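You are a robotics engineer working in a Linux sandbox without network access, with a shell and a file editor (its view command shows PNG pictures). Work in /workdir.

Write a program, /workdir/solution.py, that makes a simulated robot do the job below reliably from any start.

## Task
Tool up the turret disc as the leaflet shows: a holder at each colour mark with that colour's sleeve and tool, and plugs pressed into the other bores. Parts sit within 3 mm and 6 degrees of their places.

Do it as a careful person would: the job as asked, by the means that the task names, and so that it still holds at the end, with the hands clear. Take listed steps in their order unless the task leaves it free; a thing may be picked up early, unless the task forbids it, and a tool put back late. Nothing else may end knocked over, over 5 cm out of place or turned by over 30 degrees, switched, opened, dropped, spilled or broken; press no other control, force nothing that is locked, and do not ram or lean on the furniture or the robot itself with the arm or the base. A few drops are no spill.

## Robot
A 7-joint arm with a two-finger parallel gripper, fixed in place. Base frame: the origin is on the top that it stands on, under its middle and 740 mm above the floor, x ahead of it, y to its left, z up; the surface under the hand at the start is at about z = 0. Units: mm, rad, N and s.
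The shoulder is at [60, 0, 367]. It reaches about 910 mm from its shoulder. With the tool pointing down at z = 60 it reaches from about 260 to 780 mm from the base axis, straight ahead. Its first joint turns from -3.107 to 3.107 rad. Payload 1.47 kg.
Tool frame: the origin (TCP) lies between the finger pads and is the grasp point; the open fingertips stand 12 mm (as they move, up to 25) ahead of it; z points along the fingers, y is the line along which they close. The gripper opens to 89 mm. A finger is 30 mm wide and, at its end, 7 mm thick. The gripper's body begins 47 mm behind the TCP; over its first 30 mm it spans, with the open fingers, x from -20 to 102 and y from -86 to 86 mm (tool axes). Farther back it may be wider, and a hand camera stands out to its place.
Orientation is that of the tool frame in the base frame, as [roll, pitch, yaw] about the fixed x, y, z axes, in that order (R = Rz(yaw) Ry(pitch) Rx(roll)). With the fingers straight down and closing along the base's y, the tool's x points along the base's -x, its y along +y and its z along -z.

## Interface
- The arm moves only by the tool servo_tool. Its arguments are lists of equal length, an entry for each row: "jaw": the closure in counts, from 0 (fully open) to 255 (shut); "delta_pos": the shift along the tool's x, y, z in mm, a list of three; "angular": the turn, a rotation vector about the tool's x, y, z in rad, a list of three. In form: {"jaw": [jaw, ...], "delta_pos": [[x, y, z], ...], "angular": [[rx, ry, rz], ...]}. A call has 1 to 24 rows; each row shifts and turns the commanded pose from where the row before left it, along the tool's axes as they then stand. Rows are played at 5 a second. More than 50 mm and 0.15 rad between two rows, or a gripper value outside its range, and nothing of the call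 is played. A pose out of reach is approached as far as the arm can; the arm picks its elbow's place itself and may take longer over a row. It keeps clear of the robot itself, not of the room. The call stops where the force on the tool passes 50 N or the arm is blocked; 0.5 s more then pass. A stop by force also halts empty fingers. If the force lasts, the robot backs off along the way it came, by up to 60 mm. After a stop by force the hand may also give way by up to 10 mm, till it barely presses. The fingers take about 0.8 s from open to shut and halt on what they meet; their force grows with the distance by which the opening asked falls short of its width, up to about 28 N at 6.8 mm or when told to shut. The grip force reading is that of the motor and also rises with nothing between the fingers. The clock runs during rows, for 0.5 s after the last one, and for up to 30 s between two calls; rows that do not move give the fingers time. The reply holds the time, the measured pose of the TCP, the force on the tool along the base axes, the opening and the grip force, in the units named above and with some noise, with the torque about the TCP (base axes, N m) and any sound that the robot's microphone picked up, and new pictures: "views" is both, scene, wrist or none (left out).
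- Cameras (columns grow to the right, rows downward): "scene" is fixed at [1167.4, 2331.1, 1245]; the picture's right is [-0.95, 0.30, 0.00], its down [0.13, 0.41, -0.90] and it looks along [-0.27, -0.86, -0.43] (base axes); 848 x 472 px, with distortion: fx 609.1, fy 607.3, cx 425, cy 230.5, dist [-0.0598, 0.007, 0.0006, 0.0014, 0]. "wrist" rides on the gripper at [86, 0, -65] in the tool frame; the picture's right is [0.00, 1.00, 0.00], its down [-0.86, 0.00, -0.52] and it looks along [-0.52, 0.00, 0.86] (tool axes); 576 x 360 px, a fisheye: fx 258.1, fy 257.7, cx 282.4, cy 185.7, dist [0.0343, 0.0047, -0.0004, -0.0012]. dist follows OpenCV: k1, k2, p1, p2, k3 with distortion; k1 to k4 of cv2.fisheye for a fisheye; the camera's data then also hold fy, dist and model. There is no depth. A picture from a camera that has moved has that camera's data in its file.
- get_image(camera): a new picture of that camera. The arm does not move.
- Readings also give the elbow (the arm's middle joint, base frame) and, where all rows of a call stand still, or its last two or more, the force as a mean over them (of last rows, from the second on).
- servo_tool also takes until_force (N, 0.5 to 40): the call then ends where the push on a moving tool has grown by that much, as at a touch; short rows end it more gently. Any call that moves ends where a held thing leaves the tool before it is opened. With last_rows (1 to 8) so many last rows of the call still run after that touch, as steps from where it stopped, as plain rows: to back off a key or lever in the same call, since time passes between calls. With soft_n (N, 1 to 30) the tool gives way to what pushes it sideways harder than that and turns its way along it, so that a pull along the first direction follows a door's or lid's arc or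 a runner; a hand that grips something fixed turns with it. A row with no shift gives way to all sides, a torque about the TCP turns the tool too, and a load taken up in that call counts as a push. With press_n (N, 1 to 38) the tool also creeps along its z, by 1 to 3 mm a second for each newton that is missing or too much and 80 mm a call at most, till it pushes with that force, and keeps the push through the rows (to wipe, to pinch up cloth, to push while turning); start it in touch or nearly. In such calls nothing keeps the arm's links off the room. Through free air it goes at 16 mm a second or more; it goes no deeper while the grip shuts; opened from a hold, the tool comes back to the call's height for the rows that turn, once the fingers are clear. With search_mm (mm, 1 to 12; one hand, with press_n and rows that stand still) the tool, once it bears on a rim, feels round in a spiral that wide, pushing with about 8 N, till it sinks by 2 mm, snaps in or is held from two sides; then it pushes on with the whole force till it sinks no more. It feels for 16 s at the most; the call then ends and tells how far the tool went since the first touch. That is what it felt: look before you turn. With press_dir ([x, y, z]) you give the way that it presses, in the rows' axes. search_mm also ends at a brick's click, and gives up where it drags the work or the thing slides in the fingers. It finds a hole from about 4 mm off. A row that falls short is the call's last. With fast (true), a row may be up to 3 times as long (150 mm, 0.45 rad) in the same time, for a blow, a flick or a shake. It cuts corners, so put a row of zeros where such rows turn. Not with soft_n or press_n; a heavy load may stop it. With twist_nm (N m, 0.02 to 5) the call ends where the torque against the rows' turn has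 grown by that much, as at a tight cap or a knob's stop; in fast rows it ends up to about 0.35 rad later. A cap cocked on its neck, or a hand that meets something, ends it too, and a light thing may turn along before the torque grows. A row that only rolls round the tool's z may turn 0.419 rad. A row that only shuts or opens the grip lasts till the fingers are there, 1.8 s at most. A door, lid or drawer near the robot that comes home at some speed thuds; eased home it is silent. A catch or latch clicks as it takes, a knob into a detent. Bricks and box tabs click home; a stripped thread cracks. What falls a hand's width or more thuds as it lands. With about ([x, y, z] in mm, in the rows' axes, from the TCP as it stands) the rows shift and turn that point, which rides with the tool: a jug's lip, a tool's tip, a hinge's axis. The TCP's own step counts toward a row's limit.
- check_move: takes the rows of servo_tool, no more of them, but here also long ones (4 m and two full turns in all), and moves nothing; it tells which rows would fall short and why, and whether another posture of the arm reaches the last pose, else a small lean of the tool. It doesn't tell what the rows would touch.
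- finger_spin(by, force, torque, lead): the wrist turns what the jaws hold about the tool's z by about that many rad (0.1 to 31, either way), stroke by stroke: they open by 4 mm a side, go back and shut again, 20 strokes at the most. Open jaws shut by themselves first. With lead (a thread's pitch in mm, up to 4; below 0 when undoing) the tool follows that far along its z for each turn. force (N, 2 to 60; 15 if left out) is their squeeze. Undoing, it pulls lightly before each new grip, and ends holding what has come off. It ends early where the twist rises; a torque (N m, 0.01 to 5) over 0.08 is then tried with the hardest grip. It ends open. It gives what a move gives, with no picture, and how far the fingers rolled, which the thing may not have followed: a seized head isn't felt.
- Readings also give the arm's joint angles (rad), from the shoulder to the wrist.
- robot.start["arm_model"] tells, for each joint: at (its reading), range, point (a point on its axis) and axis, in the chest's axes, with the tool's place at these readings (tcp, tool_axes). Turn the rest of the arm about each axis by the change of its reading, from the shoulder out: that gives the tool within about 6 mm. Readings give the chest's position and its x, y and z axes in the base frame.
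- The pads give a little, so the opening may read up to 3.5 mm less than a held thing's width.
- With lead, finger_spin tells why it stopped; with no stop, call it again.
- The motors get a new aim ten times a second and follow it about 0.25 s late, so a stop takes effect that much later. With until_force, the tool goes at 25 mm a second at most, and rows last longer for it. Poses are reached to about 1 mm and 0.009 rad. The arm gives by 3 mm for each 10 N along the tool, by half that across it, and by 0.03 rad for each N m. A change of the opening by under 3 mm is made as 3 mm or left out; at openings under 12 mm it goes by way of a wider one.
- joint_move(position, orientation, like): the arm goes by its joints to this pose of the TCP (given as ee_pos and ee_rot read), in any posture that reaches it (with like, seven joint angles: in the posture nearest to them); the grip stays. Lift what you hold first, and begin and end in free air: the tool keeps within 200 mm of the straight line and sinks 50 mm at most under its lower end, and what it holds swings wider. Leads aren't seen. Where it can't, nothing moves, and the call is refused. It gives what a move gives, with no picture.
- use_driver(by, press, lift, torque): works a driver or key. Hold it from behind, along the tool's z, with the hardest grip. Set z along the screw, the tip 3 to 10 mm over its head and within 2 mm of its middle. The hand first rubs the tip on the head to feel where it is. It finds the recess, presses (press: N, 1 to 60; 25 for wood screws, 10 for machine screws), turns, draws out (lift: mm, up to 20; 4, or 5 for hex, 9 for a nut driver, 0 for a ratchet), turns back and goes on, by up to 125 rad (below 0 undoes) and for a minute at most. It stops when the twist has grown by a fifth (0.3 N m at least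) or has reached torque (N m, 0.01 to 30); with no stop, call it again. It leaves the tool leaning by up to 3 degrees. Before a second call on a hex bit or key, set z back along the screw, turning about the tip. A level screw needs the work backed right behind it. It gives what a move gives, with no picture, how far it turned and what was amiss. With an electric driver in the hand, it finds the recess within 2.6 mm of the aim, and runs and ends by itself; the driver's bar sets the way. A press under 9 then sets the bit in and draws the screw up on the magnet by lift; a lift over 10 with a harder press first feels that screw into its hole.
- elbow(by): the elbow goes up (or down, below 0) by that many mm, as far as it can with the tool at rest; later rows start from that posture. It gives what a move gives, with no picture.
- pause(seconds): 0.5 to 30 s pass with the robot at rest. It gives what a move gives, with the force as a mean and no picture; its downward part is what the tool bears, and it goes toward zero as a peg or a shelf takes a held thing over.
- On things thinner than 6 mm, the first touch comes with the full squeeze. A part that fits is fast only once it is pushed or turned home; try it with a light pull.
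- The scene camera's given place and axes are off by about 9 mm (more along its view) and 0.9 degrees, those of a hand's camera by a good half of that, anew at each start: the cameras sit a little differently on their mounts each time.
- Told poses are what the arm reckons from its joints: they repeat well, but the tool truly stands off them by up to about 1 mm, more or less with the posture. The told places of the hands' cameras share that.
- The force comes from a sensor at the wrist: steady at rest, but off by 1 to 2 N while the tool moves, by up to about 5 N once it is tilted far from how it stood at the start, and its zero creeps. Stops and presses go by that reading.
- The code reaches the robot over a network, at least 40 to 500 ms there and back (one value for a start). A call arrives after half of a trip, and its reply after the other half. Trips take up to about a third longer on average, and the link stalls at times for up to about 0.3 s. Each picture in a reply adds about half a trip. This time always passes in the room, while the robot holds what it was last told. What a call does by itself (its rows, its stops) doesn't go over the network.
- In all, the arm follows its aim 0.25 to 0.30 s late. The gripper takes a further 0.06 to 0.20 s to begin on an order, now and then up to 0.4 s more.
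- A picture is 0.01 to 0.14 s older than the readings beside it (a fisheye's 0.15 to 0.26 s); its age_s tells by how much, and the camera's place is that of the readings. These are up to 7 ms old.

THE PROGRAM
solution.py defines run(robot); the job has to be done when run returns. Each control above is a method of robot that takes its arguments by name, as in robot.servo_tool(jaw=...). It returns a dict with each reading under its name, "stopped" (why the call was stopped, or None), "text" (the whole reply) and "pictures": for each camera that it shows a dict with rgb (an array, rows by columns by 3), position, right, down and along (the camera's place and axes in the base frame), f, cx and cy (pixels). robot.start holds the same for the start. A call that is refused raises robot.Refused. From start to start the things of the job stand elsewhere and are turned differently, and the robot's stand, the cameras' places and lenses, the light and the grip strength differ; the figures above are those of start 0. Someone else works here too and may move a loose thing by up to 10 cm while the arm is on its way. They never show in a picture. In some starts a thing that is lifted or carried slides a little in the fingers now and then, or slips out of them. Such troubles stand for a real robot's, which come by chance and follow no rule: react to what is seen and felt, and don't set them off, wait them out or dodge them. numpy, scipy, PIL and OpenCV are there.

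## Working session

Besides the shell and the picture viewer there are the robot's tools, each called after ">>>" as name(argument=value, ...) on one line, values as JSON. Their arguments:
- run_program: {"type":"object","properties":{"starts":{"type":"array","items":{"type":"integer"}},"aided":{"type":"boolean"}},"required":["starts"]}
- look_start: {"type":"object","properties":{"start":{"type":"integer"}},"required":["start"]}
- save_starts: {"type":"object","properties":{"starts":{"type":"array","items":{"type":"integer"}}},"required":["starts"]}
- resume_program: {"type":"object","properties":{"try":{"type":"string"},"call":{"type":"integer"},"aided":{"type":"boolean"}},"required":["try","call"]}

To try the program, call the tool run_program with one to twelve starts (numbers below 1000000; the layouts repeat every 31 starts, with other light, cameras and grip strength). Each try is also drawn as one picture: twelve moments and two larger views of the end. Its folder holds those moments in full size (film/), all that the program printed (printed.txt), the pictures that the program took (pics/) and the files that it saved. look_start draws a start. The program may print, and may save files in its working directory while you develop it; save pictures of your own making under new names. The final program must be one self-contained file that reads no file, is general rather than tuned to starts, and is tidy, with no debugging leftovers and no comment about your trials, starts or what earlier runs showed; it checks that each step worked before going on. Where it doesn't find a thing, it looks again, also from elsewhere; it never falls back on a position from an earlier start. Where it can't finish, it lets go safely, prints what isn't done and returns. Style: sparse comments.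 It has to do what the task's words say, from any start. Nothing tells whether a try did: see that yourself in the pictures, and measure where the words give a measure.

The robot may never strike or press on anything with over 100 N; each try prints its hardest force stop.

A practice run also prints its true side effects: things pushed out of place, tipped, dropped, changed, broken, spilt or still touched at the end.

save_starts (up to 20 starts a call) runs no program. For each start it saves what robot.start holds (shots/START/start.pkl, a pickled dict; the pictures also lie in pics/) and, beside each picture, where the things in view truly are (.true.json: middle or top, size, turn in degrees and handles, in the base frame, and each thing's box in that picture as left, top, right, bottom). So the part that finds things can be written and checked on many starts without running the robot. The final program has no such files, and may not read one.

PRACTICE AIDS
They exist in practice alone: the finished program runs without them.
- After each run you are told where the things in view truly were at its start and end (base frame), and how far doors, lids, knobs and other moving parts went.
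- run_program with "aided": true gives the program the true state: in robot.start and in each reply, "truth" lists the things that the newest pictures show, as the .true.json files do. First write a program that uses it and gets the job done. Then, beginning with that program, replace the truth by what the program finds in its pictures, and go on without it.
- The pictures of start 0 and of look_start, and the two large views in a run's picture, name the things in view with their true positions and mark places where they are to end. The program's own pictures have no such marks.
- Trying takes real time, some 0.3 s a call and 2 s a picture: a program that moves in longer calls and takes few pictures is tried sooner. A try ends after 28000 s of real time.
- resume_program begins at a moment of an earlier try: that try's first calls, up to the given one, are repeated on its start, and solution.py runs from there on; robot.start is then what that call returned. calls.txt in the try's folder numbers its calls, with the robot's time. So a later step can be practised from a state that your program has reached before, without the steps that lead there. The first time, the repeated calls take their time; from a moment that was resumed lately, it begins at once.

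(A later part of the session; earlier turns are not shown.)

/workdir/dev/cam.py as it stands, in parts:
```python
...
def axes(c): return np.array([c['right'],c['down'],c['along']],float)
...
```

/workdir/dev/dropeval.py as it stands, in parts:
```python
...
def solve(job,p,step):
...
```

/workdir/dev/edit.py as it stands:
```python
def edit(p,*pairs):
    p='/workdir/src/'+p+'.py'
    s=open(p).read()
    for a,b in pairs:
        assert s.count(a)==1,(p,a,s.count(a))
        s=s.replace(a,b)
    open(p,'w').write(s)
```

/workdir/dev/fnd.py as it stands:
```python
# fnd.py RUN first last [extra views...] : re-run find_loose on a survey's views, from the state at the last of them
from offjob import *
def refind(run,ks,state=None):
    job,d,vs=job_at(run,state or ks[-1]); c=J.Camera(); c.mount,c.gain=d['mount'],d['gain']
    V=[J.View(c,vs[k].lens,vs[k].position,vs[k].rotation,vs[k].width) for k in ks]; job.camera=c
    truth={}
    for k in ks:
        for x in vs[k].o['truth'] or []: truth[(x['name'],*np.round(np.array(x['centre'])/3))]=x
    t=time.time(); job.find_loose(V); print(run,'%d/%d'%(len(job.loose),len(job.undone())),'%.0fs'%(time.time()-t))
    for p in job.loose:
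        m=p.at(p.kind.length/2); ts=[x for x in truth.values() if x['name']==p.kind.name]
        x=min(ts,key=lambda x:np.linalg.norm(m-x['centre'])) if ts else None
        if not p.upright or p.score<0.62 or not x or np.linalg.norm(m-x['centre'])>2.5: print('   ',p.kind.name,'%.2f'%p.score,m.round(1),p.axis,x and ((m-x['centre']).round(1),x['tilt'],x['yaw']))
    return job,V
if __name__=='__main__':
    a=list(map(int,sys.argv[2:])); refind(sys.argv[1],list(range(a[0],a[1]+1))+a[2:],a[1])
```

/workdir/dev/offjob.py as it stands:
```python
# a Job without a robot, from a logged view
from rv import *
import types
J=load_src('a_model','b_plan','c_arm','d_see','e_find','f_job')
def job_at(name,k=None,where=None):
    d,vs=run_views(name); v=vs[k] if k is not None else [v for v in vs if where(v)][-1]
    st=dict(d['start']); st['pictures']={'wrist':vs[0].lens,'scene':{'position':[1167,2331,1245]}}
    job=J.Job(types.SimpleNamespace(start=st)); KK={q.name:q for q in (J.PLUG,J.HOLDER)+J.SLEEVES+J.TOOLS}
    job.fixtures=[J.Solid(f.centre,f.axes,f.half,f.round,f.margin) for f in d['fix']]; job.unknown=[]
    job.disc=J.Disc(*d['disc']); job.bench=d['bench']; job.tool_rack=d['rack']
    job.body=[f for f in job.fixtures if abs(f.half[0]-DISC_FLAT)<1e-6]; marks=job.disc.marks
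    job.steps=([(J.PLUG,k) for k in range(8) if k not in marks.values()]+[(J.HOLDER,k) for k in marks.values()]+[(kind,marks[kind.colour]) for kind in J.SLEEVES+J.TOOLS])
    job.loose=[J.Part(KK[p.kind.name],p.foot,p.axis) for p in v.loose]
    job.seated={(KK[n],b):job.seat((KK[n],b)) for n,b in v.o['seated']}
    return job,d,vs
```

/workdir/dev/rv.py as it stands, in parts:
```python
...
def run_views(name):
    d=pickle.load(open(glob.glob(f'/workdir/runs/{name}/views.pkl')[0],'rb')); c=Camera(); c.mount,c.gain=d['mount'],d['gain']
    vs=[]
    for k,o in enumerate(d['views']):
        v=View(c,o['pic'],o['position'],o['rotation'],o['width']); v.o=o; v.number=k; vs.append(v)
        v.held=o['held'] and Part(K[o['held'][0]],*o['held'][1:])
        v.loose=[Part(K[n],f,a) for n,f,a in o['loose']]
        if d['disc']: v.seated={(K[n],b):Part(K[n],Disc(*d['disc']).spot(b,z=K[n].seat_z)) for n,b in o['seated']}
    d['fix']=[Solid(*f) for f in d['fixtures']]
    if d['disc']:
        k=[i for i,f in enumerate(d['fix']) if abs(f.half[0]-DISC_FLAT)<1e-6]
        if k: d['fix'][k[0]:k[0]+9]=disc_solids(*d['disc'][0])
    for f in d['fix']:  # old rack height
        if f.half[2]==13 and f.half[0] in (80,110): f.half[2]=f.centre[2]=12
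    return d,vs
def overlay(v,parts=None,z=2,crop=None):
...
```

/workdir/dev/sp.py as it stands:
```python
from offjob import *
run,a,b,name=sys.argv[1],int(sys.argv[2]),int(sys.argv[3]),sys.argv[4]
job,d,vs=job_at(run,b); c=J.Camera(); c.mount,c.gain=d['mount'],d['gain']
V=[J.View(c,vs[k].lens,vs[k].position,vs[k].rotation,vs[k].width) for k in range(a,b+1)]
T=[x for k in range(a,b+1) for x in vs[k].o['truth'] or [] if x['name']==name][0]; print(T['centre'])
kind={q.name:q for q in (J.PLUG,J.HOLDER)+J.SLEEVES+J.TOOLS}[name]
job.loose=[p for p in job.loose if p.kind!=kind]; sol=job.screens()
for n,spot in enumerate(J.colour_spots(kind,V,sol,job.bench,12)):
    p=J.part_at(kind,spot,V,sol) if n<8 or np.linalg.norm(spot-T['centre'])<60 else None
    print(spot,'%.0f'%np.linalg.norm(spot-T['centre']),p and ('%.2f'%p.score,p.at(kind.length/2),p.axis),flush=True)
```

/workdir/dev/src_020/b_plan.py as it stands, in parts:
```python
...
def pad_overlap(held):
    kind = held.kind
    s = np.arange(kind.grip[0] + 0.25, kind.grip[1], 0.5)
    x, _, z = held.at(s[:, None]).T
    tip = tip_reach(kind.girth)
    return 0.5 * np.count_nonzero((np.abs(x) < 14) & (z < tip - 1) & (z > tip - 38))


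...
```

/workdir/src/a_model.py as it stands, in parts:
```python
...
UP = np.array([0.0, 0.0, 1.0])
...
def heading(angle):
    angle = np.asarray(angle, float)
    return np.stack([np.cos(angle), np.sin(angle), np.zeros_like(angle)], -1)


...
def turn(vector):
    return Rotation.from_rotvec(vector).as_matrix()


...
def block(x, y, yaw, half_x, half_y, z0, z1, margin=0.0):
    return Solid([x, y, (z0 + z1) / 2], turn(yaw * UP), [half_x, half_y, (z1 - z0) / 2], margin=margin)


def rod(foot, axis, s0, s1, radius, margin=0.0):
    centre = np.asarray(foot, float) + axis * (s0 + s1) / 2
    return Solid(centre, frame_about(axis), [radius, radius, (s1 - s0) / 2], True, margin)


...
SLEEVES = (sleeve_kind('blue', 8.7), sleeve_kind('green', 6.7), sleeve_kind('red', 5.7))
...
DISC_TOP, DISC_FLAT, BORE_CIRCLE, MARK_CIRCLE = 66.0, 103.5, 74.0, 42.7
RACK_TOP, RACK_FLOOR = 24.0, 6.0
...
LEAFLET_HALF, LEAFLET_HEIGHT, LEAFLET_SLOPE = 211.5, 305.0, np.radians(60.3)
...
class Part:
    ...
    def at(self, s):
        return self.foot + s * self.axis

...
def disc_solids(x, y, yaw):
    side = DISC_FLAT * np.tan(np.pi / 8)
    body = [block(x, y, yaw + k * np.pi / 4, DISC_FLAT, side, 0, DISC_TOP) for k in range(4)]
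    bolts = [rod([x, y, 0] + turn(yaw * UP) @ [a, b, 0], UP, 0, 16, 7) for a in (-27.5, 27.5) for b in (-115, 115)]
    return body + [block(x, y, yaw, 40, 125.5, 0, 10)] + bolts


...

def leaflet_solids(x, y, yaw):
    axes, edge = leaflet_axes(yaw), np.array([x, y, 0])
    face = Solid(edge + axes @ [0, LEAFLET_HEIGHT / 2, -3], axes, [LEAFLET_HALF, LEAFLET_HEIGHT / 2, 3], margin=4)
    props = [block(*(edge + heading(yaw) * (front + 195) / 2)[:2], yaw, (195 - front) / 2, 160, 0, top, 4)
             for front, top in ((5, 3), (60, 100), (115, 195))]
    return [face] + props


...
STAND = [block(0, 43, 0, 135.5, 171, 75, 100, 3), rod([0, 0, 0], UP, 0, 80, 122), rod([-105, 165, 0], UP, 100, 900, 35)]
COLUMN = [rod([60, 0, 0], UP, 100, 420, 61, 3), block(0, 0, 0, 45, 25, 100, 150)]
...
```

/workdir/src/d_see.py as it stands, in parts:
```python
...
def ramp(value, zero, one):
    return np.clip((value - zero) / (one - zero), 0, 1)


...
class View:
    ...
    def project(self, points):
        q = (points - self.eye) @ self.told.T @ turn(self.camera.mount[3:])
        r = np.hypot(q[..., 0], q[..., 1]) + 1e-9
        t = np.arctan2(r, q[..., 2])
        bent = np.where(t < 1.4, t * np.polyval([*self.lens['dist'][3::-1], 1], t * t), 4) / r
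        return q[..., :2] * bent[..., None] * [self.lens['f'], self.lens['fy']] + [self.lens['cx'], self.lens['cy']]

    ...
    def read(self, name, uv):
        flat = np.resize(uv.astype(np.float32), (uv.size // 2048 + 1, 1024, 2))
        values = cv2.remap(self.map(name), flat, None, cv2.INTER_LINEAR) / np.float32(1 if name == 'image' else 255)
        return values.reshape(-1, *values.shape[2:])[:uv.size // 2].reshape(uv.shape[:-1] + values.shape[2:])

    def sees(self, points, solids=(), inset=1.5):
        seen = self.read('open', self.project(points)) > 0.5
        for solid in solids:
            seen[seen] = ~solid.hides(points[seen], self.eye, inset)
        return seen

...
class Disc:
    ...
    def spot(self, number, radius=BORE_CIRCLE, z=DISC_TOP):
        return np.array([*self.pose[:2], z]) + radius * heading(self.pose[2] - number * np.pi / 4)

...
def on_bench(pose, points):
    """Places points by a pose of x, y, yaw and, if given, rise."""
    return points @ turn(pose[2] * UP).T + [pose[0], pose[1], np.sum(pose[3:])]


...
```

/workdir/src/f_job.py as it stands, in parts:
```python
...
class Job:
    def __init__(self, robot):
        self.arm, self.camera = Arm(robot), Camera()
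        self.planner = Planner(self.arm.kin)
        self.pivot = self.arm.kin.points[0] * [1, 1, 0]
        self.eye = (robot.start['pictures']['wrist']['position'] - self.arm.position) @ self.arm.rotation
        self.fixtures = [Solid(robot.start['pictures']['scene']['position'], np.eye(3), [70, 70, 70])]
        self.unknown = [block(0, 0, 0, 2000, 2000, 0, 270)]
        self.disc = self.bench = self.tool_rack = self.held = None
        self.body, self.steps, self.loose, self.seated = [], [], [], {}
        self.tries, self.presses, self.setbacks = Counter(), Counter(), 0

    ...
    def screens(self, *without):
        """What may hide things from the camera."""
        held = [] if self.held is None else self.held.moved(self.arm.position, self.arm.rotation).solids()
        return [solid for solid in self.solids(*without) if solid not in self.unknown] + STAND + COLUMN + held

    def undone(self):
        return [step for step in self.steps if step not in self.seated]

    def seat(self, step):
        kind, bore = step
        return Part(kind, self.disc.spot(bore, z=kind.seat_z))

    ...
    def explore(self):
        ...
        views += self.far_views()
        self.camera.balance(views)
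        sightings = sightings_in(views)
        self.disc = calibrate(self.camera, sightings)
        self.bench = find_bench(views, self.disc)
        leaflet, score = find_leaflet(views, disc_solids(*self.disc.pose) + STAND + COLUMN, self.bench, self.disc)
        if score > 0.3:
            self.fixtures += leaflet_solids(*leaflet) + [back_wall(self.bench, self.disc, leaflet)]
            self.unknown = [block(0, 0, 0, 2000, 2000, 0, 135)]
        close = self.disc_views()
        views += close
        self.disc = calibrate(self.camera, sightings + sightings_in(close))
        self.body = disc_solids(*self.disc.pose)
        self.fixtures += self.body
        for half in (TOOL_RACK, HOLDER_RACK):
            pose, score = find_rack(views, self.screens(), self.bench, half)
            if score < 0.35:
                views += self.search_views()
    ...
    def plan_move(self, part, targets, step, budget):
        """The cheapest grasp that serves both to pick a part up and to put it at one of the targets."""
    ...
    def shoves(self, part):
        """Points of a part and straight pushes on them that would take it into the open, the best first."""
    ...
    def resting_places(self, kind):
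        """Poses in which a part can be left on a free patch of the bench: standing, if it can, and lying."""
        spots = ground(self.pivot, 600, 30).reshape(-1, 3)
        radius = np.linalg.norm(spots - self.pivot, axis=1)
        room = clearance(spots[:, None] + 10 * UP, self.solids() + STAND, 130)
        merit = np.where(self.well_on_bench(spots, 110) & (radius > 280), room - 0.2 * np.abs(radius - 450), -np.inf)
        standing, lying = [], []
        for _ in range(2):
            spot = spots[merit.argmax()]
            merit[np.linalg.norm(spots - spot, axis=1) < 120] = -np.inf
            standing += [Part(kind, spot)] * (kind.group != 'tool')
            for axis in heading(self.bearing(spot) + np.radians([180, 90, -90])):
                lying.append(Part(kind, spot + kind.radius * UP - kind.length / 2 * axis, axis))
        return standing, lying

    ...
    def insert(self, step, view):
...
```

View /workdir/dev/v.png

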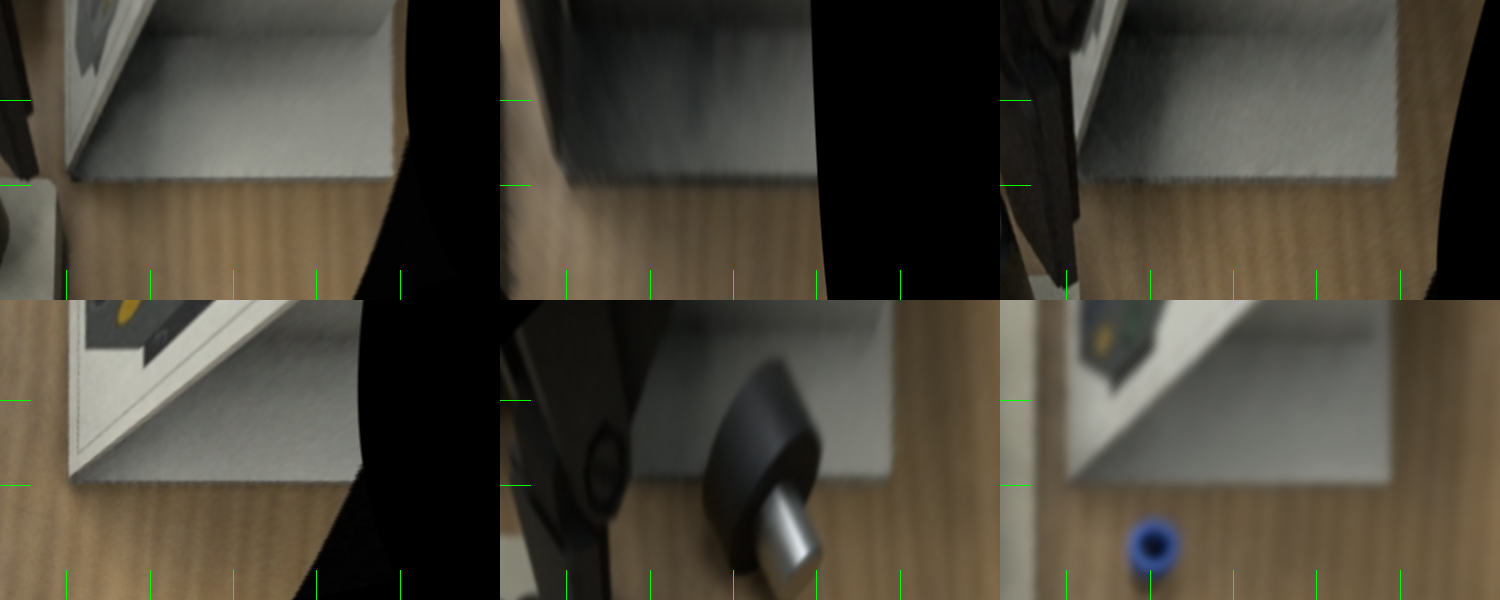

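```bash
cd /workdir/dev; python3 - <<'E'
from edit import edit
edit('a_model',
("""    props = [block(*(edge + heading(yaw) * (front + 195) / 2)[:2], yaw, (195 - front) / 2, 160, 0, top, 4)
             for front, top in ((5, 3), (60, 100), (115, 195))]
""","""    props = [block(*(edge + heading(yaw) * (front + 195) / 2)[:2], yaw, (195 - front) / 2, half, 0, top, 1)
             for front, half, top in ((3, 206, 3), (56, 130, 100), (111, 130, 195))]
"""))
s=open('/workdir/dev/rv.py').read()
s=s.replace("    return d,vs","""    k=[i for i,f in enumerate(d['fix']) if abs(f.half[0]-LEAFLET_HALF)<1e-6]
    if k:
        face=d['fix'][k[0]]; e=face.centre-face.axes@[0,LEAFLET_HEIGHT/2,-3]; a=face.axes[:,0]
        d['fix'][k[0]:k[0]+4]=leaflet_solids(e[0],e[1],np.arctan2(a[1],a[0])+np.pi/2)
    return d,vs""")
open('/workdir/dev/rv.py','w').write(s)
E
python3 - <<'E'
from rv import *
for f in sorted(glob.glob('/workdir/runs/01[89]_*/views.pkl')+glob.glob('/workdir/runs/020_*/views.pkl')):
    run=f.split('/')[-2]; d,vs=run_views(run); sol=d['fix']+STAND+COLUMN
    P=on_bench(d['rack'],np.array([[x,y,24.5] for x in range(-90,91,20) for y in (-60,0,60)]))
    D=Disc(*d['disc']); Q=np.array([D.spot(k+.5,r,66.5) for k in range(8) for r in (50,90)])
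    out=[]
    for X in (P,Q):
        L=np.log(np.concatenate([v.read('image',v.project(X))[v.sees(X,sol)] for v in vs[:16]])+.03)
        out+=[np.percentile(L[:,0]-L[:,2],[25,50,75]),np.percentile(L.mean(1),[25,50,75])]
    print(run,*out)
E
```

```text
018_start109 [0.12 0.13 0.13] [0.26 0.31 0.35] [-0.09 -0.08 -0.08] [-0.13  0.1   0.26]
018_start114 [0.12 0.13 0.13] [0.29 0.35 0.4 ] [-0.09 -0.08 -0.08] [-0.25  0.01  0.22]
018_start32 [0.12 0.12 0.13] [0.24 0.31 0.36] [-0.08 -0.08 -0.07] [-0.14  0.05  0.26]
018_start35 [0.13 0.14 0.14] [0.17 0.24 0.32] [-0.07 -0.06 -0.06] [-0.37 -0.1   0.15]
018_start37 [0.12 0.13 0.13] [0.2  0.26 0.32] [-0.08 -0.07 -0.07] [-0.21  0.02  0.18]
018_start38 [0.12 0.13 0.14] [0.29 0.33 0.37] [-0.09 -0.08 -0.07] [-0.29 -0.12  0.16]
018_start39 [0.12 0.13 0.14] [0.25 0.33 0.38] [-0.09 -0.08 -0.08] [-0.06  0.15  0.27]
018_start77 [0.12 0.12 0.13] [0.25 0.3  0.35] [-0.07 -0.07 -0.06] [-0.13  0.1   0.27]
018_start93 [0.13 0.13 0.14] [0.19 0.29 0.36] [-0.08 -0.07 -0.06] [-0.33 -0.03  0.18]
019_start133 [0.12 0.12 0.13] [0.2  0.27 0.34] [-0.08 -0.08 -0.07] [-0.37 -0.09  0.18]
019_start134 [0.13 0.13 0.14] [0.2  0.28 0.35] [-0.08 -0.07 -0.06] [-0.24 -0.03  0.21]
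019_start136 [0.13 0.14 0.14] [0.25 0.31 0.37] [-0.08 -0.08 -0.07] [-0.19  0.06  0.21]
019_start137 [0.12 0.13 0.14] [0.18 0.26 0.32] [-0.08 -0.08 -0.08] [-0.36 -0.01  0.22]
019_start138 [0.12 0.12 0.13] [0.23 0.28 0.33] [-0.09 -0.08 -0.07] [-0.17  0.04  0.24]
019_start142 [0.11 0.12 0.12] [0.14 0.22 0.3 ] [-0.1  -0.09 -0.08] [-0.41 -0.03  0.19]
019_start143 [0.12 0.13 0.13] [0.25 0.3  0.35] [-0.09 -0.08 -0.07] [-0.07  0.09  0.26]
019_start146 [0.13 0.13 0.14] [0.14 0.21 0.3 ] [-0.08 -0.07 -0.07] [-0.41 -0.12  0.18]
019_start148 [0.12 0.13 0.14] [0.15 0.21 0.26] [-0.09 -0.08 -0.08] [-0.38 -0.11  0.14]
020_start158 [0.12 0.13 0.13] [0.26 0.31 0.35] [-0.09 -0.08 -0.07] [-0.19  0.02  0.19]
020_start166 [0.13 0.13 0.14] [0.21 0.31 0.37] [-0.09 -0.08 -0.08] [-0.21  0.08  0.25]
020_start171 [0.13 0.13 0.14] [0.18 0.24 0.3 ] [-0.07 -0.06 -0.05] [-0.27  0.02  0.16]
020_start178 [0.13 0.13 0.14] [0.14 0.29 0.36] [-0.09 -0.08 -0.07] [-0.16  0.08  0.2 ]
020_start181 [0.13 0.13 0.14] [0.2  0.23 0.29] [-0.09 -0.08 -0.06] [-0.36  0.02  0.18]
020_start182 [0.12 0.12 0.13] [0.21 0.3  0.35] [-0.09 -0.08 -0.07] [-0.22  0.08  0.22]
020_start183 [0.11 0.12 0.12] [0.24 0.28 0.32] [-0.1  -0.09 -0.09] [-0.35 -0.04  0.15]
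020_start184 [0.12 0.13 0.13] [0.27 0.32 0.36] [-0.08 -0.08 -0.07] [-0.12  0.07  0.27]
020_start185 [0.11 0.12 0.13] [0.24 0.31 0.36] [-0.11 -0.1  -0.09] [-0.1   0.16  0.3 ]
```

```bash
cd /workdir/dev; python3 - <<'E'
from edit import edit
edit('d_see',("return ramp(np.abs(warm + 0.02), 0.16, 0.09) * ramp(light, -1.0, 0.3)","return ramp(np.abs(warm - 0.02), 0.1, 0.055) * ramp(light, -1.0, 0)"))
edit('f_job',("if part.score > (0.3 if part.upright else 0.42)]","if part.score > (0.3 if part.upright else 0.45 if search else 0.6)]"))
E
export OMP_NUM_THREADS=1; python3 sp.py 020_start184 221 235 "core drill" > o1.txt & (python3 sp.py 020_start182 77 91 "core drill"; python3 sp.py 020_start183 112 126 "core drill") > o2.txt 2>&1 & wait; cat o1.txt o2.txt
```

```text
[254.0, -256.0, 79.0]
[ 393.32 -542.53   18.4 ] 324 ('0.66', array([ 396.11, -518.57,   10.  ]), array([-0.03, -1.  ,  0.  ]))
[ 396.5  -522.94   31.61] 306 ('0.80', array([ 397.22, -479.81,   10.  ]), array([-0.03, -1.  ,  0.  ]))
[ 398.2  -504.35   33.31] 291 ('0.66', array([ 396.13, -517.87,   10.  ]), array([-0.03, -1.  ,  0.  ]))
[ 398.86 -507.53   42.92] 292 ('0.76', array([ 396.82, -492.96,   10.  ]), array([-0.03, -1.  ,  0.  ]))
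[ 393.9  -514.31    9.05] 302 ('0.77', array([ 396.96, -489.8 ,   10.  ]), array([-0.03, -1.  ,  0.  ]))
[ 397.46 -494.86   20.49] 285 ('0.82', array([ 397.28, -477.28,   10.  ]), array([-0.03, -1.  ,  0.  ]))
[ 401.6  -492.92   53.95] 280 ('0.31', array([ 400.94, -490.16,   55.  ]), array([0., 0., 1.]))
[ 286.85 -404.98   43.38] 157 ('0.26', array([ 233.33, -383.78,   48.86]), array([-0.92,  0.38,  0.07]))
[   3.5  -408.05   56.39] 294 None
[ 401.55 -502.     73.27] 287 None
[ 149.04 -419.71   74.02] 195 None
[ 221.64 -232.9    79.57] 40 ('0.66', array([ 252.86, -256.38,   76.  ]), array([-0.75,  0.66,  0.  ]))
[31.0, -284.0, 34.0]
[  25.41 -276.02   35.94] 10 ('0.74', array([  31.01, -285.07,   34.  ]), array([ 0.56, -0.83,  0.  ]))
[ 233.41 -416.96   45.51] 242 ('0.00', array([ 234.77, -415.08,   59.  ]), array([0., 0., 1.]))
[ 231.45 -422.34   56.48] 245 ('0.36', array([ 235.23, -415.1 ,   67.79]), array([0., 0., 1.]))
[ 228.77 -433.07   74.1 ] 251 ('0.00', array([ 227.  , -433.37,   69.74]), array([0., 0., 1.]))
[  51.51 -313.54   42.27] 37 ('0.75', array([  30.97, -285.15,   34.  ]), array([ 0.56, -0.83,  0.  ]))
[  10.03 -251.35   37.93] 39 ('0.61', array([  27.91, -288.33,   41.57]), array([ 0.46, -0.87,  0.18]))
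[ 362.22 -429.44   43.02] 362 ('0.00', array([ 363.94, -426.56,   44.11]), array([0., 0., 1.]))
[ 372.65 -438.94   57.72] 376 ('0.00', array([ 371.02, -442.96,   59.  ]), array([0., 0., 1.]))
[ 439.94 -269.34   72.02] 411 None
[ 566.35 -459.35   55.64] 564 None
[ 399.83 -268.94   75.01] 371 None
[ 371.98 -447.92   74.37] 380 None
[335.0, -131.0, 34.0]
[ 326.96 -139.9    35.76] 12 ('0.73', array([ 334.35, -131.99,   34.  ]), array([0.59, 0.81, 0.  ]))
[470.52   0.03  55.17] 190 ('0.00', array([475.11,  -3.66,  65.  ]), array([0., 0., 1.]))
[ 352.03 -102.12   36.94] 34 ('0.42', array([ 353.42, -103.31,   55.  ]), array([0., 0., 1.]))
[622.47 389.03   7.66] 595 ('0.81', array([574.66, 392.21,  10.66]), array([-1.  ,  0.01, -0.08]))
[596.97 392.83  30.54] 586 ('0.72', array([596.46, 394.08,  36.8 ]), array([-0.79,  0.07,  0.61]))
[615.29 390.17  16.36] 592 ('0.85', array([557.94, 392.56,  10.  ]), array([ 1.  , -0.03,  0.  ]))
[464.55 272.6   33.15] 424 ('0.37', array([476.4 , 324.53,  60.01]), array([-0.22, -0.88, -0.41]))
[594.7  392.01  20.32] 584 ('0.83', array([545.78, 393.53,  16.2 ]), array([ 0.99, -0.04, -0.14]))
[268.02 290.68  71.66] 429 None
[ 310.21 -162.67   40.56] 41 ('0.44', array([ 317.78, -154.83,   34.  ]), array([0.59, 0.81, 0.  ]))
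[583.04 394.94  42.18] 582 None
[465.67 127.82  41.87] 290 None
```

```bash
cd /workdir/dev; python3 - <<'E'
from edit import edit
edit('a_model',
("def leaflet_solids(x, y, yaw):","def leaflet_solids(x, y, yaw, prop_half=130):"),
("((3, 206, 3), (56, 130, 100), (111, 130, 195))","((3, 206, 3), (30, prop_half, 50), (56, prop_half, 100), (111, prop_half, 195))"))
edit('f_job',
("self.body, self.steps, self.loose, self.seated = [], [], [], {}","self.body, self.blinds, self.steps, self.loose, self.seated = [], [], [], [], {}"),
("if solid not in self.unknown] + STAND + COLUMN + held","if solid not in self.unknown] + self.blinds + STAND + COLUMN + held"),
("""            self.unknown = [block(0, 0, 0, 2000, 2000, 0, 135)]
""","""            self.blinds = leaflet_solids(*leaflet, 206)[2:]
            self.unknown = [block(0, 0, 0, 2000, 2000, 0, 135)]
"""))
s=open('/workdir/dev/rv.py').read()
s=s.replace("""        d['fix'][k[0]:k[0]+4]=leaflet_solids(e[0],e[1],np.arctan2(a[1],a[0])+np.pi/2)
""","""        d['leaflet']=(e[0],e[1],np.arctan2(a[1],a[0])+np.pi/2); n=next(i for i,f in enumerate(d['fix']) if f.half[1]==2000)
        d['fix'][k[0]:n]=leaflet_solids(*d['leaflet'])
""")
open('/workdir/dev/rv.py','w').write(s)
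s=open('/workdir/dev/offjob.py').read()
s=s.replace("job.unknown=[]","job.unknown=[]; job.blinds=J.leaflet_solids(*d['leaflet'],206)[2:]")
open('/workdir/dev/offjob.py','w').write(s)
E
export OMP_NUM_THREADS=1; python3 sp.py 020_start184 221 235 "core drill" > o1.txt & (python3 sp.py 020_start183 112 126 "core drill") > o2.txt 2>&1 & wait; cat o1.txt o2.txt
```

```text
[254.0, -256.0, 79.0]
[ 286.85 -404.98   43.38] 157 ('0.26', array([ 232.9 , -383.69,   48.78]), array([-0.92,  0.38,  0.07]))
[   3.5  -408.05   56.39] 294 ('0.00', array([  -1.96, -409.16,   55.  ]), array([0., 0., 1.]))
[ 149.04 -419.71   74.02] 195 ('0.36', array([ 216.27, -417.69,   76.  ]), array([-1.  ,  0.04,  0.  ]))
[ 221.64 -232.9    79.57] 40 ('0.66', array([ 252.86, -256.38,   76.  ]), array([-0.75,  0.66,  0.  ]))
[ -16.05 -537.36   32.19] 393 ('0.00', array([  -7.43, -541.23,   34.27]), array([0., 0., 1.]))
[ -14.45 -509.35   33.35] 372 ('0.00', array([ -14.33, -516.02,   39.57]), array([0., 0., 1.]))
[ -14.58 -508.94   44.76] 371 ('0.00', array([  -5.92, -506.84,   55.  ]), array([0., 0., 1.]))
[ -16.06 -532.26   42.82] 388 ('0.00', array([  -6.88, -536.56,   55.  ]), array([0., 0., 1.]))
[ 148.41 -410.52   56.78] 188 None
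[ 144.41 -405.14   45.59] 188 None
[ 299.02 -413.83   57.4 ] 166 None
[ 259.75 -263.23   77.46] 9 ('0.66', array([ 252.86, -256.38,   76.  ]), array([-0.75,  0.66,  0.  ]))
[335.0, -131.0, 34.0]
[ 326.96 -139.9    35.76] 12 ('0.73', array([ 334.35, -131.99,   34.  ]), array([0.59, 0.81, 0.  ]))
[470.52   0.03  55.17] 190 ('0.00', array([475.35,  -4.89,  59.  ]), array([0., 0., 1.]))
[ 352.03 -102.12   36.94] 34 ('0.42', array([ 353.42, -103.31,   55.  ]), array([0., 0., 1.]))
[464.55 272.6   33.15] 424 ('0.37', array([476.4 , 324.53,  60.01]), array([-0.22, -0.88, -0.41]))
[268.02 290.68  71.66] 429 ('0.34', array([267.97, 290.95,  92.38]), array([0., 0., 1.]))
[ 310.21 -162.67   40.56] 41 ('0.44', array([ 317.78, -154.83,   34.  ]), array([0.59, 0.81, 0.  ]))
[549.01 -21.82  35.81] 240 ('0.14', array([544.79, -25.04,  55.  ]), array([0., 0., 1.]))
[568.65 -23.27  46.73] 258 ('0.15', array([572.41, -28.1 ,  55.  ]), array([0., 0., 1.]))
[598.71 -23.71  46.6 ] 285 None
[465.67 127.82  41.87] 290 None
[469.   143.98  46.14] 306 None
[563.72 -25.5   57.51] 253 None
```

```bash
cd /workdir/dev; python3 - <<'E'
from edit import edit
edit('a_model',
("    return body + [block(x, y, yaw, 40, 125.5, 0, 10)] + bolts","    return body + [block(x, y, yaw, 40, 125.5, 0, 10), rod([x, y, 0], UP, 60, DISC_TOP + 3, 16)] + bolts"))
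s=open('/workdir/dev/rv.py').read()
s=s.replace("if k: d['fix'][k[0]:k[0]+9]=disc_solids(*d['disc'][0])","if k: d['fix'][k[0]:k[0]+(10 if any(f.half[0]==16 for f in d['fix']) else 9)]=disc_solids(*d['disc'][0])")
open('/workdir/dev/rv.py','w').write(s)
E
cat dropeval.py | head -60; cat > up.py <<'E'
from fnd import *
job,V=refind('020_start178',list(range(79,103)))
for p in job.loose:
    if p.kind.group=='plug':
        t=time.time(); st=job.undone()[0]
        m=job.plan_move(p,[job.seat(st)],st,26); print(p.foot,p.axis,'direct',m and m.cost,'%.0fs'%(time.time()-t))
        for T in job.resting_places(p.kind):
            m=job.plan_move(p,T,None,45); print('  shift',m and (m.cost,m.held.axis,m.held.kind.grip,m.target.axis),'%.0fs'%(time.time()-t))
        print('  shoves',len(job.shoves(p)))
E
OMP_NUM_THREADS=1 python3 up.py
```

```text
from offjob import *
cases=pickle.load(open('drops.pkl','rb')); KK={q.name:q for q in (J.PLUG,J.HOLDER)+J.SLEEVES+J.TOOLS}
def case(i):
    run,k,name,foot,axis,floor,t=cases[i]; job,d,vs=job_at(run,k); p=J.Part(KK[name],foot,axis,0.8); job.loose.append(p); return job,p,job.undone()[0]
def solve(job,p,step):
    m=job.plan_move(p,[job.seat(step)],step,26)
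    if m: return 'direct %.0f'%m.cost
    for targets in filter(None,job.resting_places(p.kind)):
        m=job.plan_move(p,targets,None,45)
        if m: return 'shift %.0f %s'%(m.cost,'up' if m.target.upright else 'flat')
    for spot,shove in job.shoves(p)[:30]:
        if job.planner.stroke(p,spot,shove,job.solids(p)): return 'push'
    return 'none'
if __name__=='__main__':
    for i in map(int,sys.argv[1:]):
        job,p,step=case(i); t=time.time(); r=solve(job,p,step)
        print(i,cases[i][0],p.kind.name.replace(' ','_'),cases[i][5],r,'%.0fs'%(time.time()-t),p.at(p.kind.length/2).round(),p.axis,flush=True)
020_start178 13/13 38s
    tool holder 0.81 [ 294.5 -622.2   42. ] [0. 0. 1.] (array([-2.5,  0.8,  0. ]), 0, 135.0)
    blanking plug 0.94 [ 381.  -274.2   11.1] [-0.02  0.03 -1.  ] (array([-2. , -0.2, -0.9]), 180, -106.0)
    blanking plug 0.91 [ 181.5 -502.    17.6] [ 0.65 -0.73 -0.19] (array([-2.5,  0. ,  1.6]), 102, -149.0)
    red sleeve 0.81 [   4.5 -304.    16. ] [ 0.7  -0.61  0.37] (array([-1.5,  0. ,  0. ]), 67, 39.0)
[ 381.26 -274.64   23.08] [-0.02  0.03 -1.  ] direct None 1s
  shift None 1s
  shift None 2s
  shoves 0
[ 173.67 -493.22   19.93] [ 0.65 -0.73 -0.19] direct None 1s
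  shift None 2s
  shift None 3s
  shoves 10
```

```bash
cd /workdir/dev; python3 - <<'E'
from edit import edit
edit('b_plan',
("""    else:
        spots = [((g0 + g1) / 2, depth) for depth in ((7, 14) if kind.group == 'holder' else (3.5, 7))]
    leans = np.radians([0, 4, 8, 12, 17, 23, 30, 37, 45, 53, 62, 75, 90, 110, 135])
""","""    else:
        spots = [((g0 + g1) / 2, depth) for depth in ((7, 14) if kind.group == 'holder' else (3.5, 7))]
    leans = np.radians([0, 4, 8, 12, 17, 23, 30, 37, 45, 53, 62, 75, 90, 110, 125, 135, 145])
"""),
("""        for s, depth in spots:
            for x in (0, 6, -6, 10, -10):
""","""        for s, depth in spots + [(g0 + 3, 3.5)] * (kind.group == 'plug' and abs(lean) > 2):
            for x in (0, 6, -6, 10, -10):
"""))
edit('e_find',
('''    """A part that lies on a level top in the pose in which it rests there, or None."""''','''    """A part that lies or stands on its head on a level top, in the pose in which it rests there, or None."""'''),
("""    for level in (0, RACK_TOP, DISC_TOP):
""","""    for level in (0, RACK_TOP, DISC_TOP):
        if part.axis[2] < -0.98 and abs(part.at(kind.length)[2] - level) < 3:
            return Part(kind, part.head * [1, 1, 0] + (level + kind.length) * UP, -UP)
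"""))
E
cat > up2.py <<'E'
from dropeval import *
job,d,vs=job_at('020_start178',102)
job.loose=[p for p in job.loose if p.kind.group!='plug']
for kind in (J.PLUG,J.SLEEVES[0],J.HOLDER):
  st=[s for s in job.undone() if s[0]==kind][0]
  for s in job.steps[:job.steps.index(st)]:
      if s[1]==st[1]: job.seated[s]=job.seat(s)
  for xy in ((381,-274),(500,-400),(240,-273),(-300,-330),(560,-480)):
    p=J.Part(kind,np.array([*xy,kind.length*1.]),-UP); job.loose.append(p); t=time.time()
    out=[]
    for T in job.resting_places(p.kind):
        m=job.plan_move(p,T,None,45); out.append(m and ('%.1f'%m.cost,m.held.axis,m.held.foot,m.held.kind.grip,J.pad_overlap(m.held)))
    print(kind.name,xy,out,'%.0fs'%(time.time()-t),flush=True); job.loose.remove(p)
  job.seated={s:p for s,p in job.seated.items() if s[0] is J.PLUG}
E
OMP_NUM_THREADS=1 python3 up2.py
```

```text
Traceback (most recent call last):
  File "/workdir/dev/up2.py", line 12, in <module>
    m=job.plan_move(p,T,None,45); out.append(m and ('%.1f'%m.cost,m.held.axis,m.held.foot,m.held.kind.grip,J.pad_overlap(m.held)))
  File "sol", line 1572, in plan_move
  File "sol", line 429, in grasps_for
TypeError: can't multiply sequence by non-int of type 'numpy.bool'
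```

```bash
cd /workdir/dev; python3 - <<'E'
from edit import edit
edit('b_plan',("spots + [(g0 + 3, 3.5)] * (kind.group == 'plug' and abs(lean) > 2)","spots + ([(g0 + 3, 3.5)] if kind.group == 'plug' and abs(lean) > 2 else [])"))
E
OMP_NUM_THREADS=1 python3 up2.py
```

```text
blanking plug (381, -274) [None, None] 7s
blanking plug (500, -400) [None, None] 6s
blanking plug (240, -273) [None, None] 7s
blanking plug (-300, -330) [None, None] 7s
blanking plug (560, -480) [None, None] 6s
blue sleeve (381, -274) [None, ('16.4', array([-0.94,  0.  ,  0.34]), array([ 7.16,  0.  , 13.3 ]), (0, 28), np.float64(22.5))] 7s
blue sleeve (500, -400) [None, ('15.7', array([-0.94,  0.  ,  0.34]), array([ 7.16,  0.  , 13.3 ]), (0, 28), np.float64(22.5))] 7s
blue sleeve (240, -273) [None, ('16.2', array([-0.94,  0.  ,  0.34]), array([ 7.16,  0.  , 13.3 ]), (0, 28), np.float64(22.5))] 7s
blue sleeve (-300, -330) [None, ('16.2', array([-0.94,  0.  ,  0.34]), array([ 7.16,  0.  , 13.3 ]), (0, 28), np.float64(22.5))] 7s
blue sleeve (560, -480) [None, ('15.8', array([-0.94,  0.  ,  0.34]), array([ 7.16,  0.  , 13.3 ]), (0, 28), np.float64(22.5))] 7s
tool holder (381, -274) [None, ('10.0', array([-0.94,  0.  ,  0.34]), array([44.74,  0.  , -8.93]), (38, 70), np.float64(24.5))] 12s
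tool holder (500, -400) [None, ('9.3', array([-0.94,  0.  ,  0.34]), array([44.74,  0.  , -8.93]), (38, 70), np.float64(24.5))] 12s
tool holder (240, -273) [None, ('9.8', array([-0.94,  0.  ,  0.34]), array([44.74,  0.  , -8.93]), (38, 70), np.float64(24.5))] 13s
tool holder (-300, -330) [None, ('9.9', array([-0.94,  0.  ,  0.34]), array([44.74,  0.  , -8.93]), (38, 70), np.float64(24.5))] 11s
tool holder (560, -480) [None, ('9.4', array([-0.94,  0.  ,  0.34]), array([44.74,  0.  , -8.93]), (38, 70), np.float64(24.5))] 11s
```

```bash
cd /workdir/dev; python3 - <<'E'
from edit import edit
edit('b_plan',("90, 110, 125, 135, 145])","90, 110, 120, 135])"))
edit('f_job',("lying.append(Part(kind, spot + kind.radius * UP - kind.length / 2 * axis, axis))","lying.append(Part(kind, spot + (kind.radius + 3) * UP - kind.length / 2 * axis, axis))"))
s=open('/workdir/dev/up2.py').read().replace("(J.PLUG,J.SLEEVES[0],J.HOLDER)","(J.PLUG,)")
s+="""
st=[s for s in job.undone() if s[0]==J.PLUG][0]
for xy in ((381,-274),(500,-400),(-300,-330),(560,-480)):
  for yaw in (0,1.6,3.1,4.7):
    a=J.heading(yaw); p=J.Part(J.PLUG,np.array([*xy,14.])-12*a,a); job.loose.append(p); t=time.time()
    print(xy,yaw,solve(job,p,st),'%.0fs'%(time.time()-t),flush=True); job.loose.remove(p)
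"""
open('/workdir/dev/up2.py','w').write(s)
E
OMP_NUM_THREADS=1 python3 up2.py
```

```text
blanking plug (381, -274) [None, ('13.9', array([-0.87,  0.  ,  0.5 ]), array([ 2.99,  0.  , 13.87]), (12, 24), np.float64(7.5))] 3s
blanking plug (500, -400) [None, ('12.9', array([-0.87,  0.  ,  0.5 ]), array([ 2.99,  0.  , 13.87]), (12, 24), np.float64(7.5))] 3s
blanking plug (240, -273) [None, ('14.0', array([-0.87,  0.  ,  0.5 ]), array([ 2.99,  0.  , 13.87]), (12, 24), np.float64(7.5))] 3s
blanking plug (-300, -330) [None, ('13.9', array([-0.87,  0.  ,  0.5 ]), array([ 2.99,  0.  , 13.87]), (12, 24), np.float64(7.5))] 4s
blanking plug (560, -480) [None, ('12.8', array([-0.87,  0.  ,  0.5 ]), array([ 2.99,  0.  , 13.87]), (12, 24), np.float64(7.5))] 3s
(381, -274) 0 direct 5 0s
(381, -274) 1.6 direct 6 0s
(381, -274) 3.1 direct 6 0s
(381, -274) 4.7 direct 5 0s
(500, -400) 0 direct 7 1s
(500, -400) 1.6 direct 6 0s
(500, -400) 3.1 direct 7 1s
(500, -400) 4.7 direct 7 1s
(-300, -330) 0 direct 7 1s
(-300, -330) 1.6 direct 8 1s
(-300, -330) 3.1 direct 7 1s
(-300, -330) 4.7 direct 16 4s
(560, -480) 0 direct 9 1s
(560, -480) 1.6 direct 6 0s
(560, -480) 3.1 direct 7 0s
(560, -480) 4.7 direct 9 1s
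```

```bash
cd /workdir; python3 - <<'E'
import sys; sys.path.insert(0,'dev')
from edit import edit
edit('c_arm',("""        angles = Rotation.from_matrix(rotation).as_euler('xyz')
""",""),("orientation=angles.tolist()","orientation=roll_pitch_yaw(rotation)"))
edit('a_model',("""def angle_between(a, b):""","""def roll_pitch_yaw(matrix):
    yaw = float(np.arctan2(matrix[1, 0], matrix[0, 0]))
    rest = turn(-yaw * UP) @ matrix
    return [float(np.arctan2(-rest[1, 2], rest[1, 1])), float(np.arctan2(-rest[2, 0], rest[0, 0])), yaw]


def angle_between(a, b):"""))
E
grep -B7 -A3 "fell short" runs/020_start182/log.txt | cut -c1-330 | head -24; echo; grep -B16 -A8 "not in its place" runs/020_start181/log.txt | cut -c1-200 | head -40; echo; grep -B7 -A6 "!! fit.*not where" runs/020_start185/log.txt | cut -c1-200 | head -60
```

```text
        held tool holder f[21.   0.  63.3] a[-0.5    0.    -0.866] s0.00 short 0.0 cost 5.1 
        pick yaw 95 tz [ 0.  -0.5 -0.9] w 58 lift 6 c 1.1 q [-0.4  1.5 -0.2  0.5 -0.3  0.9 -1.9] out [0. 0. 1.] away [-0.2 -0.3  0.9] 
        put  yaw -18 tz [ 0.8 -0.3 -0.5] w 51 lift 6 c 1.4 q [-1.2  0.9  0.3  2.6 -0.4 -1.2 -0.4] out [ 0.2 -0.1  1. ] away [0. 0. 1.]
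 171  381.1   refit v41 tool holder [-0.3 -0.   0. ] ang 0.0 0.68
 174  386.0   refit v42 tool holder [ 0.3 -0.9  0. ] ang 0.0 0.76
 177  391.9 set down tool holder f[ 523.2 -287.7   88. ] a[-0.953  0.304  0.   ] s0.00
 178  393.1     miss [ 2.3 -0.6  8.2] q [-0.39  1.14 -0.16  0.72 -0.34  1.05 -1.97] time: 393.1 | ee_pos: [715.8, -416.9, 219.7] | ee_rot: [-3.128, 0.515, 1.671] | contact_force: [0.7, -0.5, -6.5] | moment: [0.01, 0.16, -0.07] | width: 43.6 | grasp_force: 27.5 | joint angles: [-0.393, 1.138, -0.162, 0.724, -0.344, 1.047, -1.97] 
 178  393.1   !! expect_at the arm fell short
 178  393.1   !! swing the arm fell short
 178  393.1   !! set_down the arm fell short
 178  393.1 set down tool holder f[510.   -0.3   0. ] a[0. 0. 1.] s0.00
 182  399.7   held v43 dfoot [ 0.7  1.1 -0.1] dhead [0.3 1.  0.2] ang 0.6 0.78 w 43.6 0s
 184  405.3     stop: stopped in row 8: the force on the tool changed by as much as was asked; the commanded pose now lies on the ro [] [522.9   0.8  64.4] F [ 1.1  0.4 -2.3] w 43.6

 357  847.0   seen proud -1.2 v97 0.64
 357  847.0 fit done 74s
 357  847.0 == STEP tool holder 4
 357  847.0 pick  tool holder f[ 182.9 -324.4   22. ] a[ 0.736 -0.677  0.   ] s0.77 
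        held tool holder f[-52.2   0.   30.5] a[ 0.966  0.    -0.259] s0.00 short 0.0 cost 7.9 
        pick yaw -40 tz [-0.1  0.3 -1. ] w 51 lift 18 c 1.6 q [-1.2  0.6  0.   2.2  0.1  0.7 -0.5] out [-0.1 -0.1  1. ] away [0. 0. 1.] 
        put  yaw -85 tz [ 0.1 -1.  -0.3] w 51 lift 44 c 1.7 q [ 0.3  1.2  0.   2.3  1.7 -1.3  0.3] out [0. 0. 1.] away [0. 0. 1.]
 361  854.8   refit v98 tool holder [-1.7  1.1  0. ] ang 0.2 0.77
 364  860.1   refit v99 tool holder [ 0.  -0.2  0. ] ang 0.5 0.70
 374  877.8   held v100 dfoot [-0.8  0.2  0.6] dhead [-0.9  0.2  0.3] ang 0.4 0.56 w 44.1 0s
 374  877.8   drift v100 [ 0.1  0.5 -1.4]
 376  882.5   held v101 dfoot [0.5 0.2 0.1] dhead [ 0.5  0.2 -0.1] ang 0.2 0.61 w 44.1 1s
 376  882.5   drift v101 [-0.1 -0.2  0.4]
 380  890.4   inserted foot [-0.1 -0.3 -1.7] F [0.8 0.2 0. ]
 383  896.7   drift v102 [ 0.4 -0.3  0.1]
 383  896.7   seen proud None v102 None
 383  896.7   !! fit the tool holder is not in its place
 383  896.7 SURVEY
 422  966.8 review 6
 422  966.8 loose 19s 9/9 views 15 v117 
        tool holder f[ 594.  -396.9   22. ] a[-0.478 -0.879  0.   ] s0.81 err [-0.1  0.5  0. ] tilt 90/90
 436 1007.0 loose 26s 9/9 views 20 v122 
        tool holder f[ 594.8 -398.2   22. ] a[-0.519 -0.854  0.   ] s0.72 err [-0.9  0.   0. ] tilt 90/90
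 436 1007.0   plan 6s 14.326569849932092
 436 1007.0 == STEP tool holder 6

 343  695.1 pick  tool holder f[ 574.3 -325.8   44.8] a[-0.244  0.97  -0.002] s0.86 
        held tool holder f[ 1.5  0.  70. ] a[-0.139  0.    -0.99 ] s0.00 short 0.0 cost 4.6 
        pick yaw -76 tz [ 0.2 -1.  -0.1] w 51 lift 10 c 3.0 q [-2.1 -1.8  2.1  2.  -0.3  0.3  2.3] out [-0. -0.  1.] away [0. 0. 1.] 
        put  yaw -100 tz [ 0.   0.1 -1. ] w 58 lift 44 c 0.3 q [-0.8  0.3  0.   2.5  0.2  0.5  0.7] out [0. 0. 1.] away [0. 0. 1.]
 349  705.3   refit v92 tool holder [-0.2  0.5 -0.3] ang 0.8 0.85
 352  710.2   refit v93 tool holder [ 0.3 -1.  -0.2] ang 0.2 0.00
 354  714.5   !! pick the tool holder is not where it was
 354  714.5   !! fit the tool holder is not where it was
 354  714.5 SURVEY
 391  778.0 review 7
 391  778.0 loose 19s 8/8 views 15 v108 
        tool holder f[ 573.1 -326.5   48. ] a[-0.237  0.972  0.   ] s0.81 err [-0.4 -1.5  2. ] tilt 90/90
 405  817.0 loose 17s 8/8 views 20 v113 
        tool holder f[ 574.5 -325.8   45.2] a[-0.247  0.969 -0.013] s0.87 err [ 0.6 -0.9 -1.3] tilt 91/90
--
 405  817.0 pick  tool holder f[ 574.5 -325.8   45.2] a[-0.247  0.969 -0.013] s0.87 
        held tool holder f[ 1.5  0.  70. ] a[-0.139  0.    -0.99 ] s0.00 short 0.0 cost 4.6 
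        pick yaw -76 tz [ 0.2 -1.  -0.1] w 51 lift 10 c 3.1 q [-2.1 -1.8  2.1  2.  -0.3  0.3  2.3] out [-0. -0.  1.] away [0. 0. 1.] 
        put  yaw -100 tz [ 0.   0.1 -1. ] w 58 lift 44 c 0.3 q [-0.8  0.3  0.   2.5  0.2  0.5  0.7] out [0. 0. 1.] away [0. 0. 1.]
 410  843.7   refit v114 tool holder [-0.1  0.3 -0.2] ang 1.3 0.86
 413  848.5   refit v115 tool holder [ 0.1 -1.  -0.5] ang 0.4 0.00
 415  852.8   !! pick the tool holder is not where it was
 415  852.8   !! fit the tool holder is not where it was
 415  852.8 SURVEY
 452  919.8 review 7
 452  919.8 loose 32s 8/8 views 15 v130 
        tool holder f[ 573.  -325.9   48. ] a[-0.246  0.969  0.   ] s0.81 err [-0.8 -1.   2. ] tilt 90/90
 466  960.0 loose 16s 8/8 views 20 v135 
        tool holder f[ 574.4 -325.9   44.5] a[-0.246  0.969 -0.002] s0.86 err [ 0.5 -1.  -1.5] tilt 90/90
 466  960.0 == STEP tool holder 6
 466  960.0 pick  tool holder f[ 574.4 -325.9   44.5] a[-0.246  0.969 -0.002] s0.86 
        held tool holder f[ 1.5  0.  70. ] a[-0.139  0.    -0.99 ] s0.00 short 0.0 cost 4.6 
        pick yaw -76 tz [ 0.2 -1.  -0.1] w 51 lift 10 c 3.1 q [-2.1 -1.8  2.1  2.  -0.3  0.3  2.3] out [-0. -0.  1.] away [0. 0. 1.] 
        put  yaw -100 tz [ 0.   0.1 -1. ] w 58 lift 44 c 0.3 q [-0.8  0.3  0.   2.5  0.2  0.5  0.7] out [0. 0. 1.] away [0. 0. 1.]
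 471  986.2   refit v136 tool holder [-0.2  0.2 -0.2] ang 0.9 0.00
 471  986.2   !! pick the tool holder is not where it was
 471  986.2   !! fit the tool holder is not where it was
 471  986.2 SURVEY
 508 1052.7 review 7
 508 1052.7 loose 37s 8/8 views 15 v151 
        tool holder f[ 574.4 -325.9   44.3] a[-0.249  0.968  0.012] s0.90 err [ 0.4 -1.1 -1.3] tilt 89/90
 522 1092.6 loose 34s 8/8 views 20 v156 
        tool holder f[ 574.3 -325.7   44.9] a[-0.246  0.969 -0.003] s0.86 err [ 0.5 -0.8 -1.2] tilt 90/90
```

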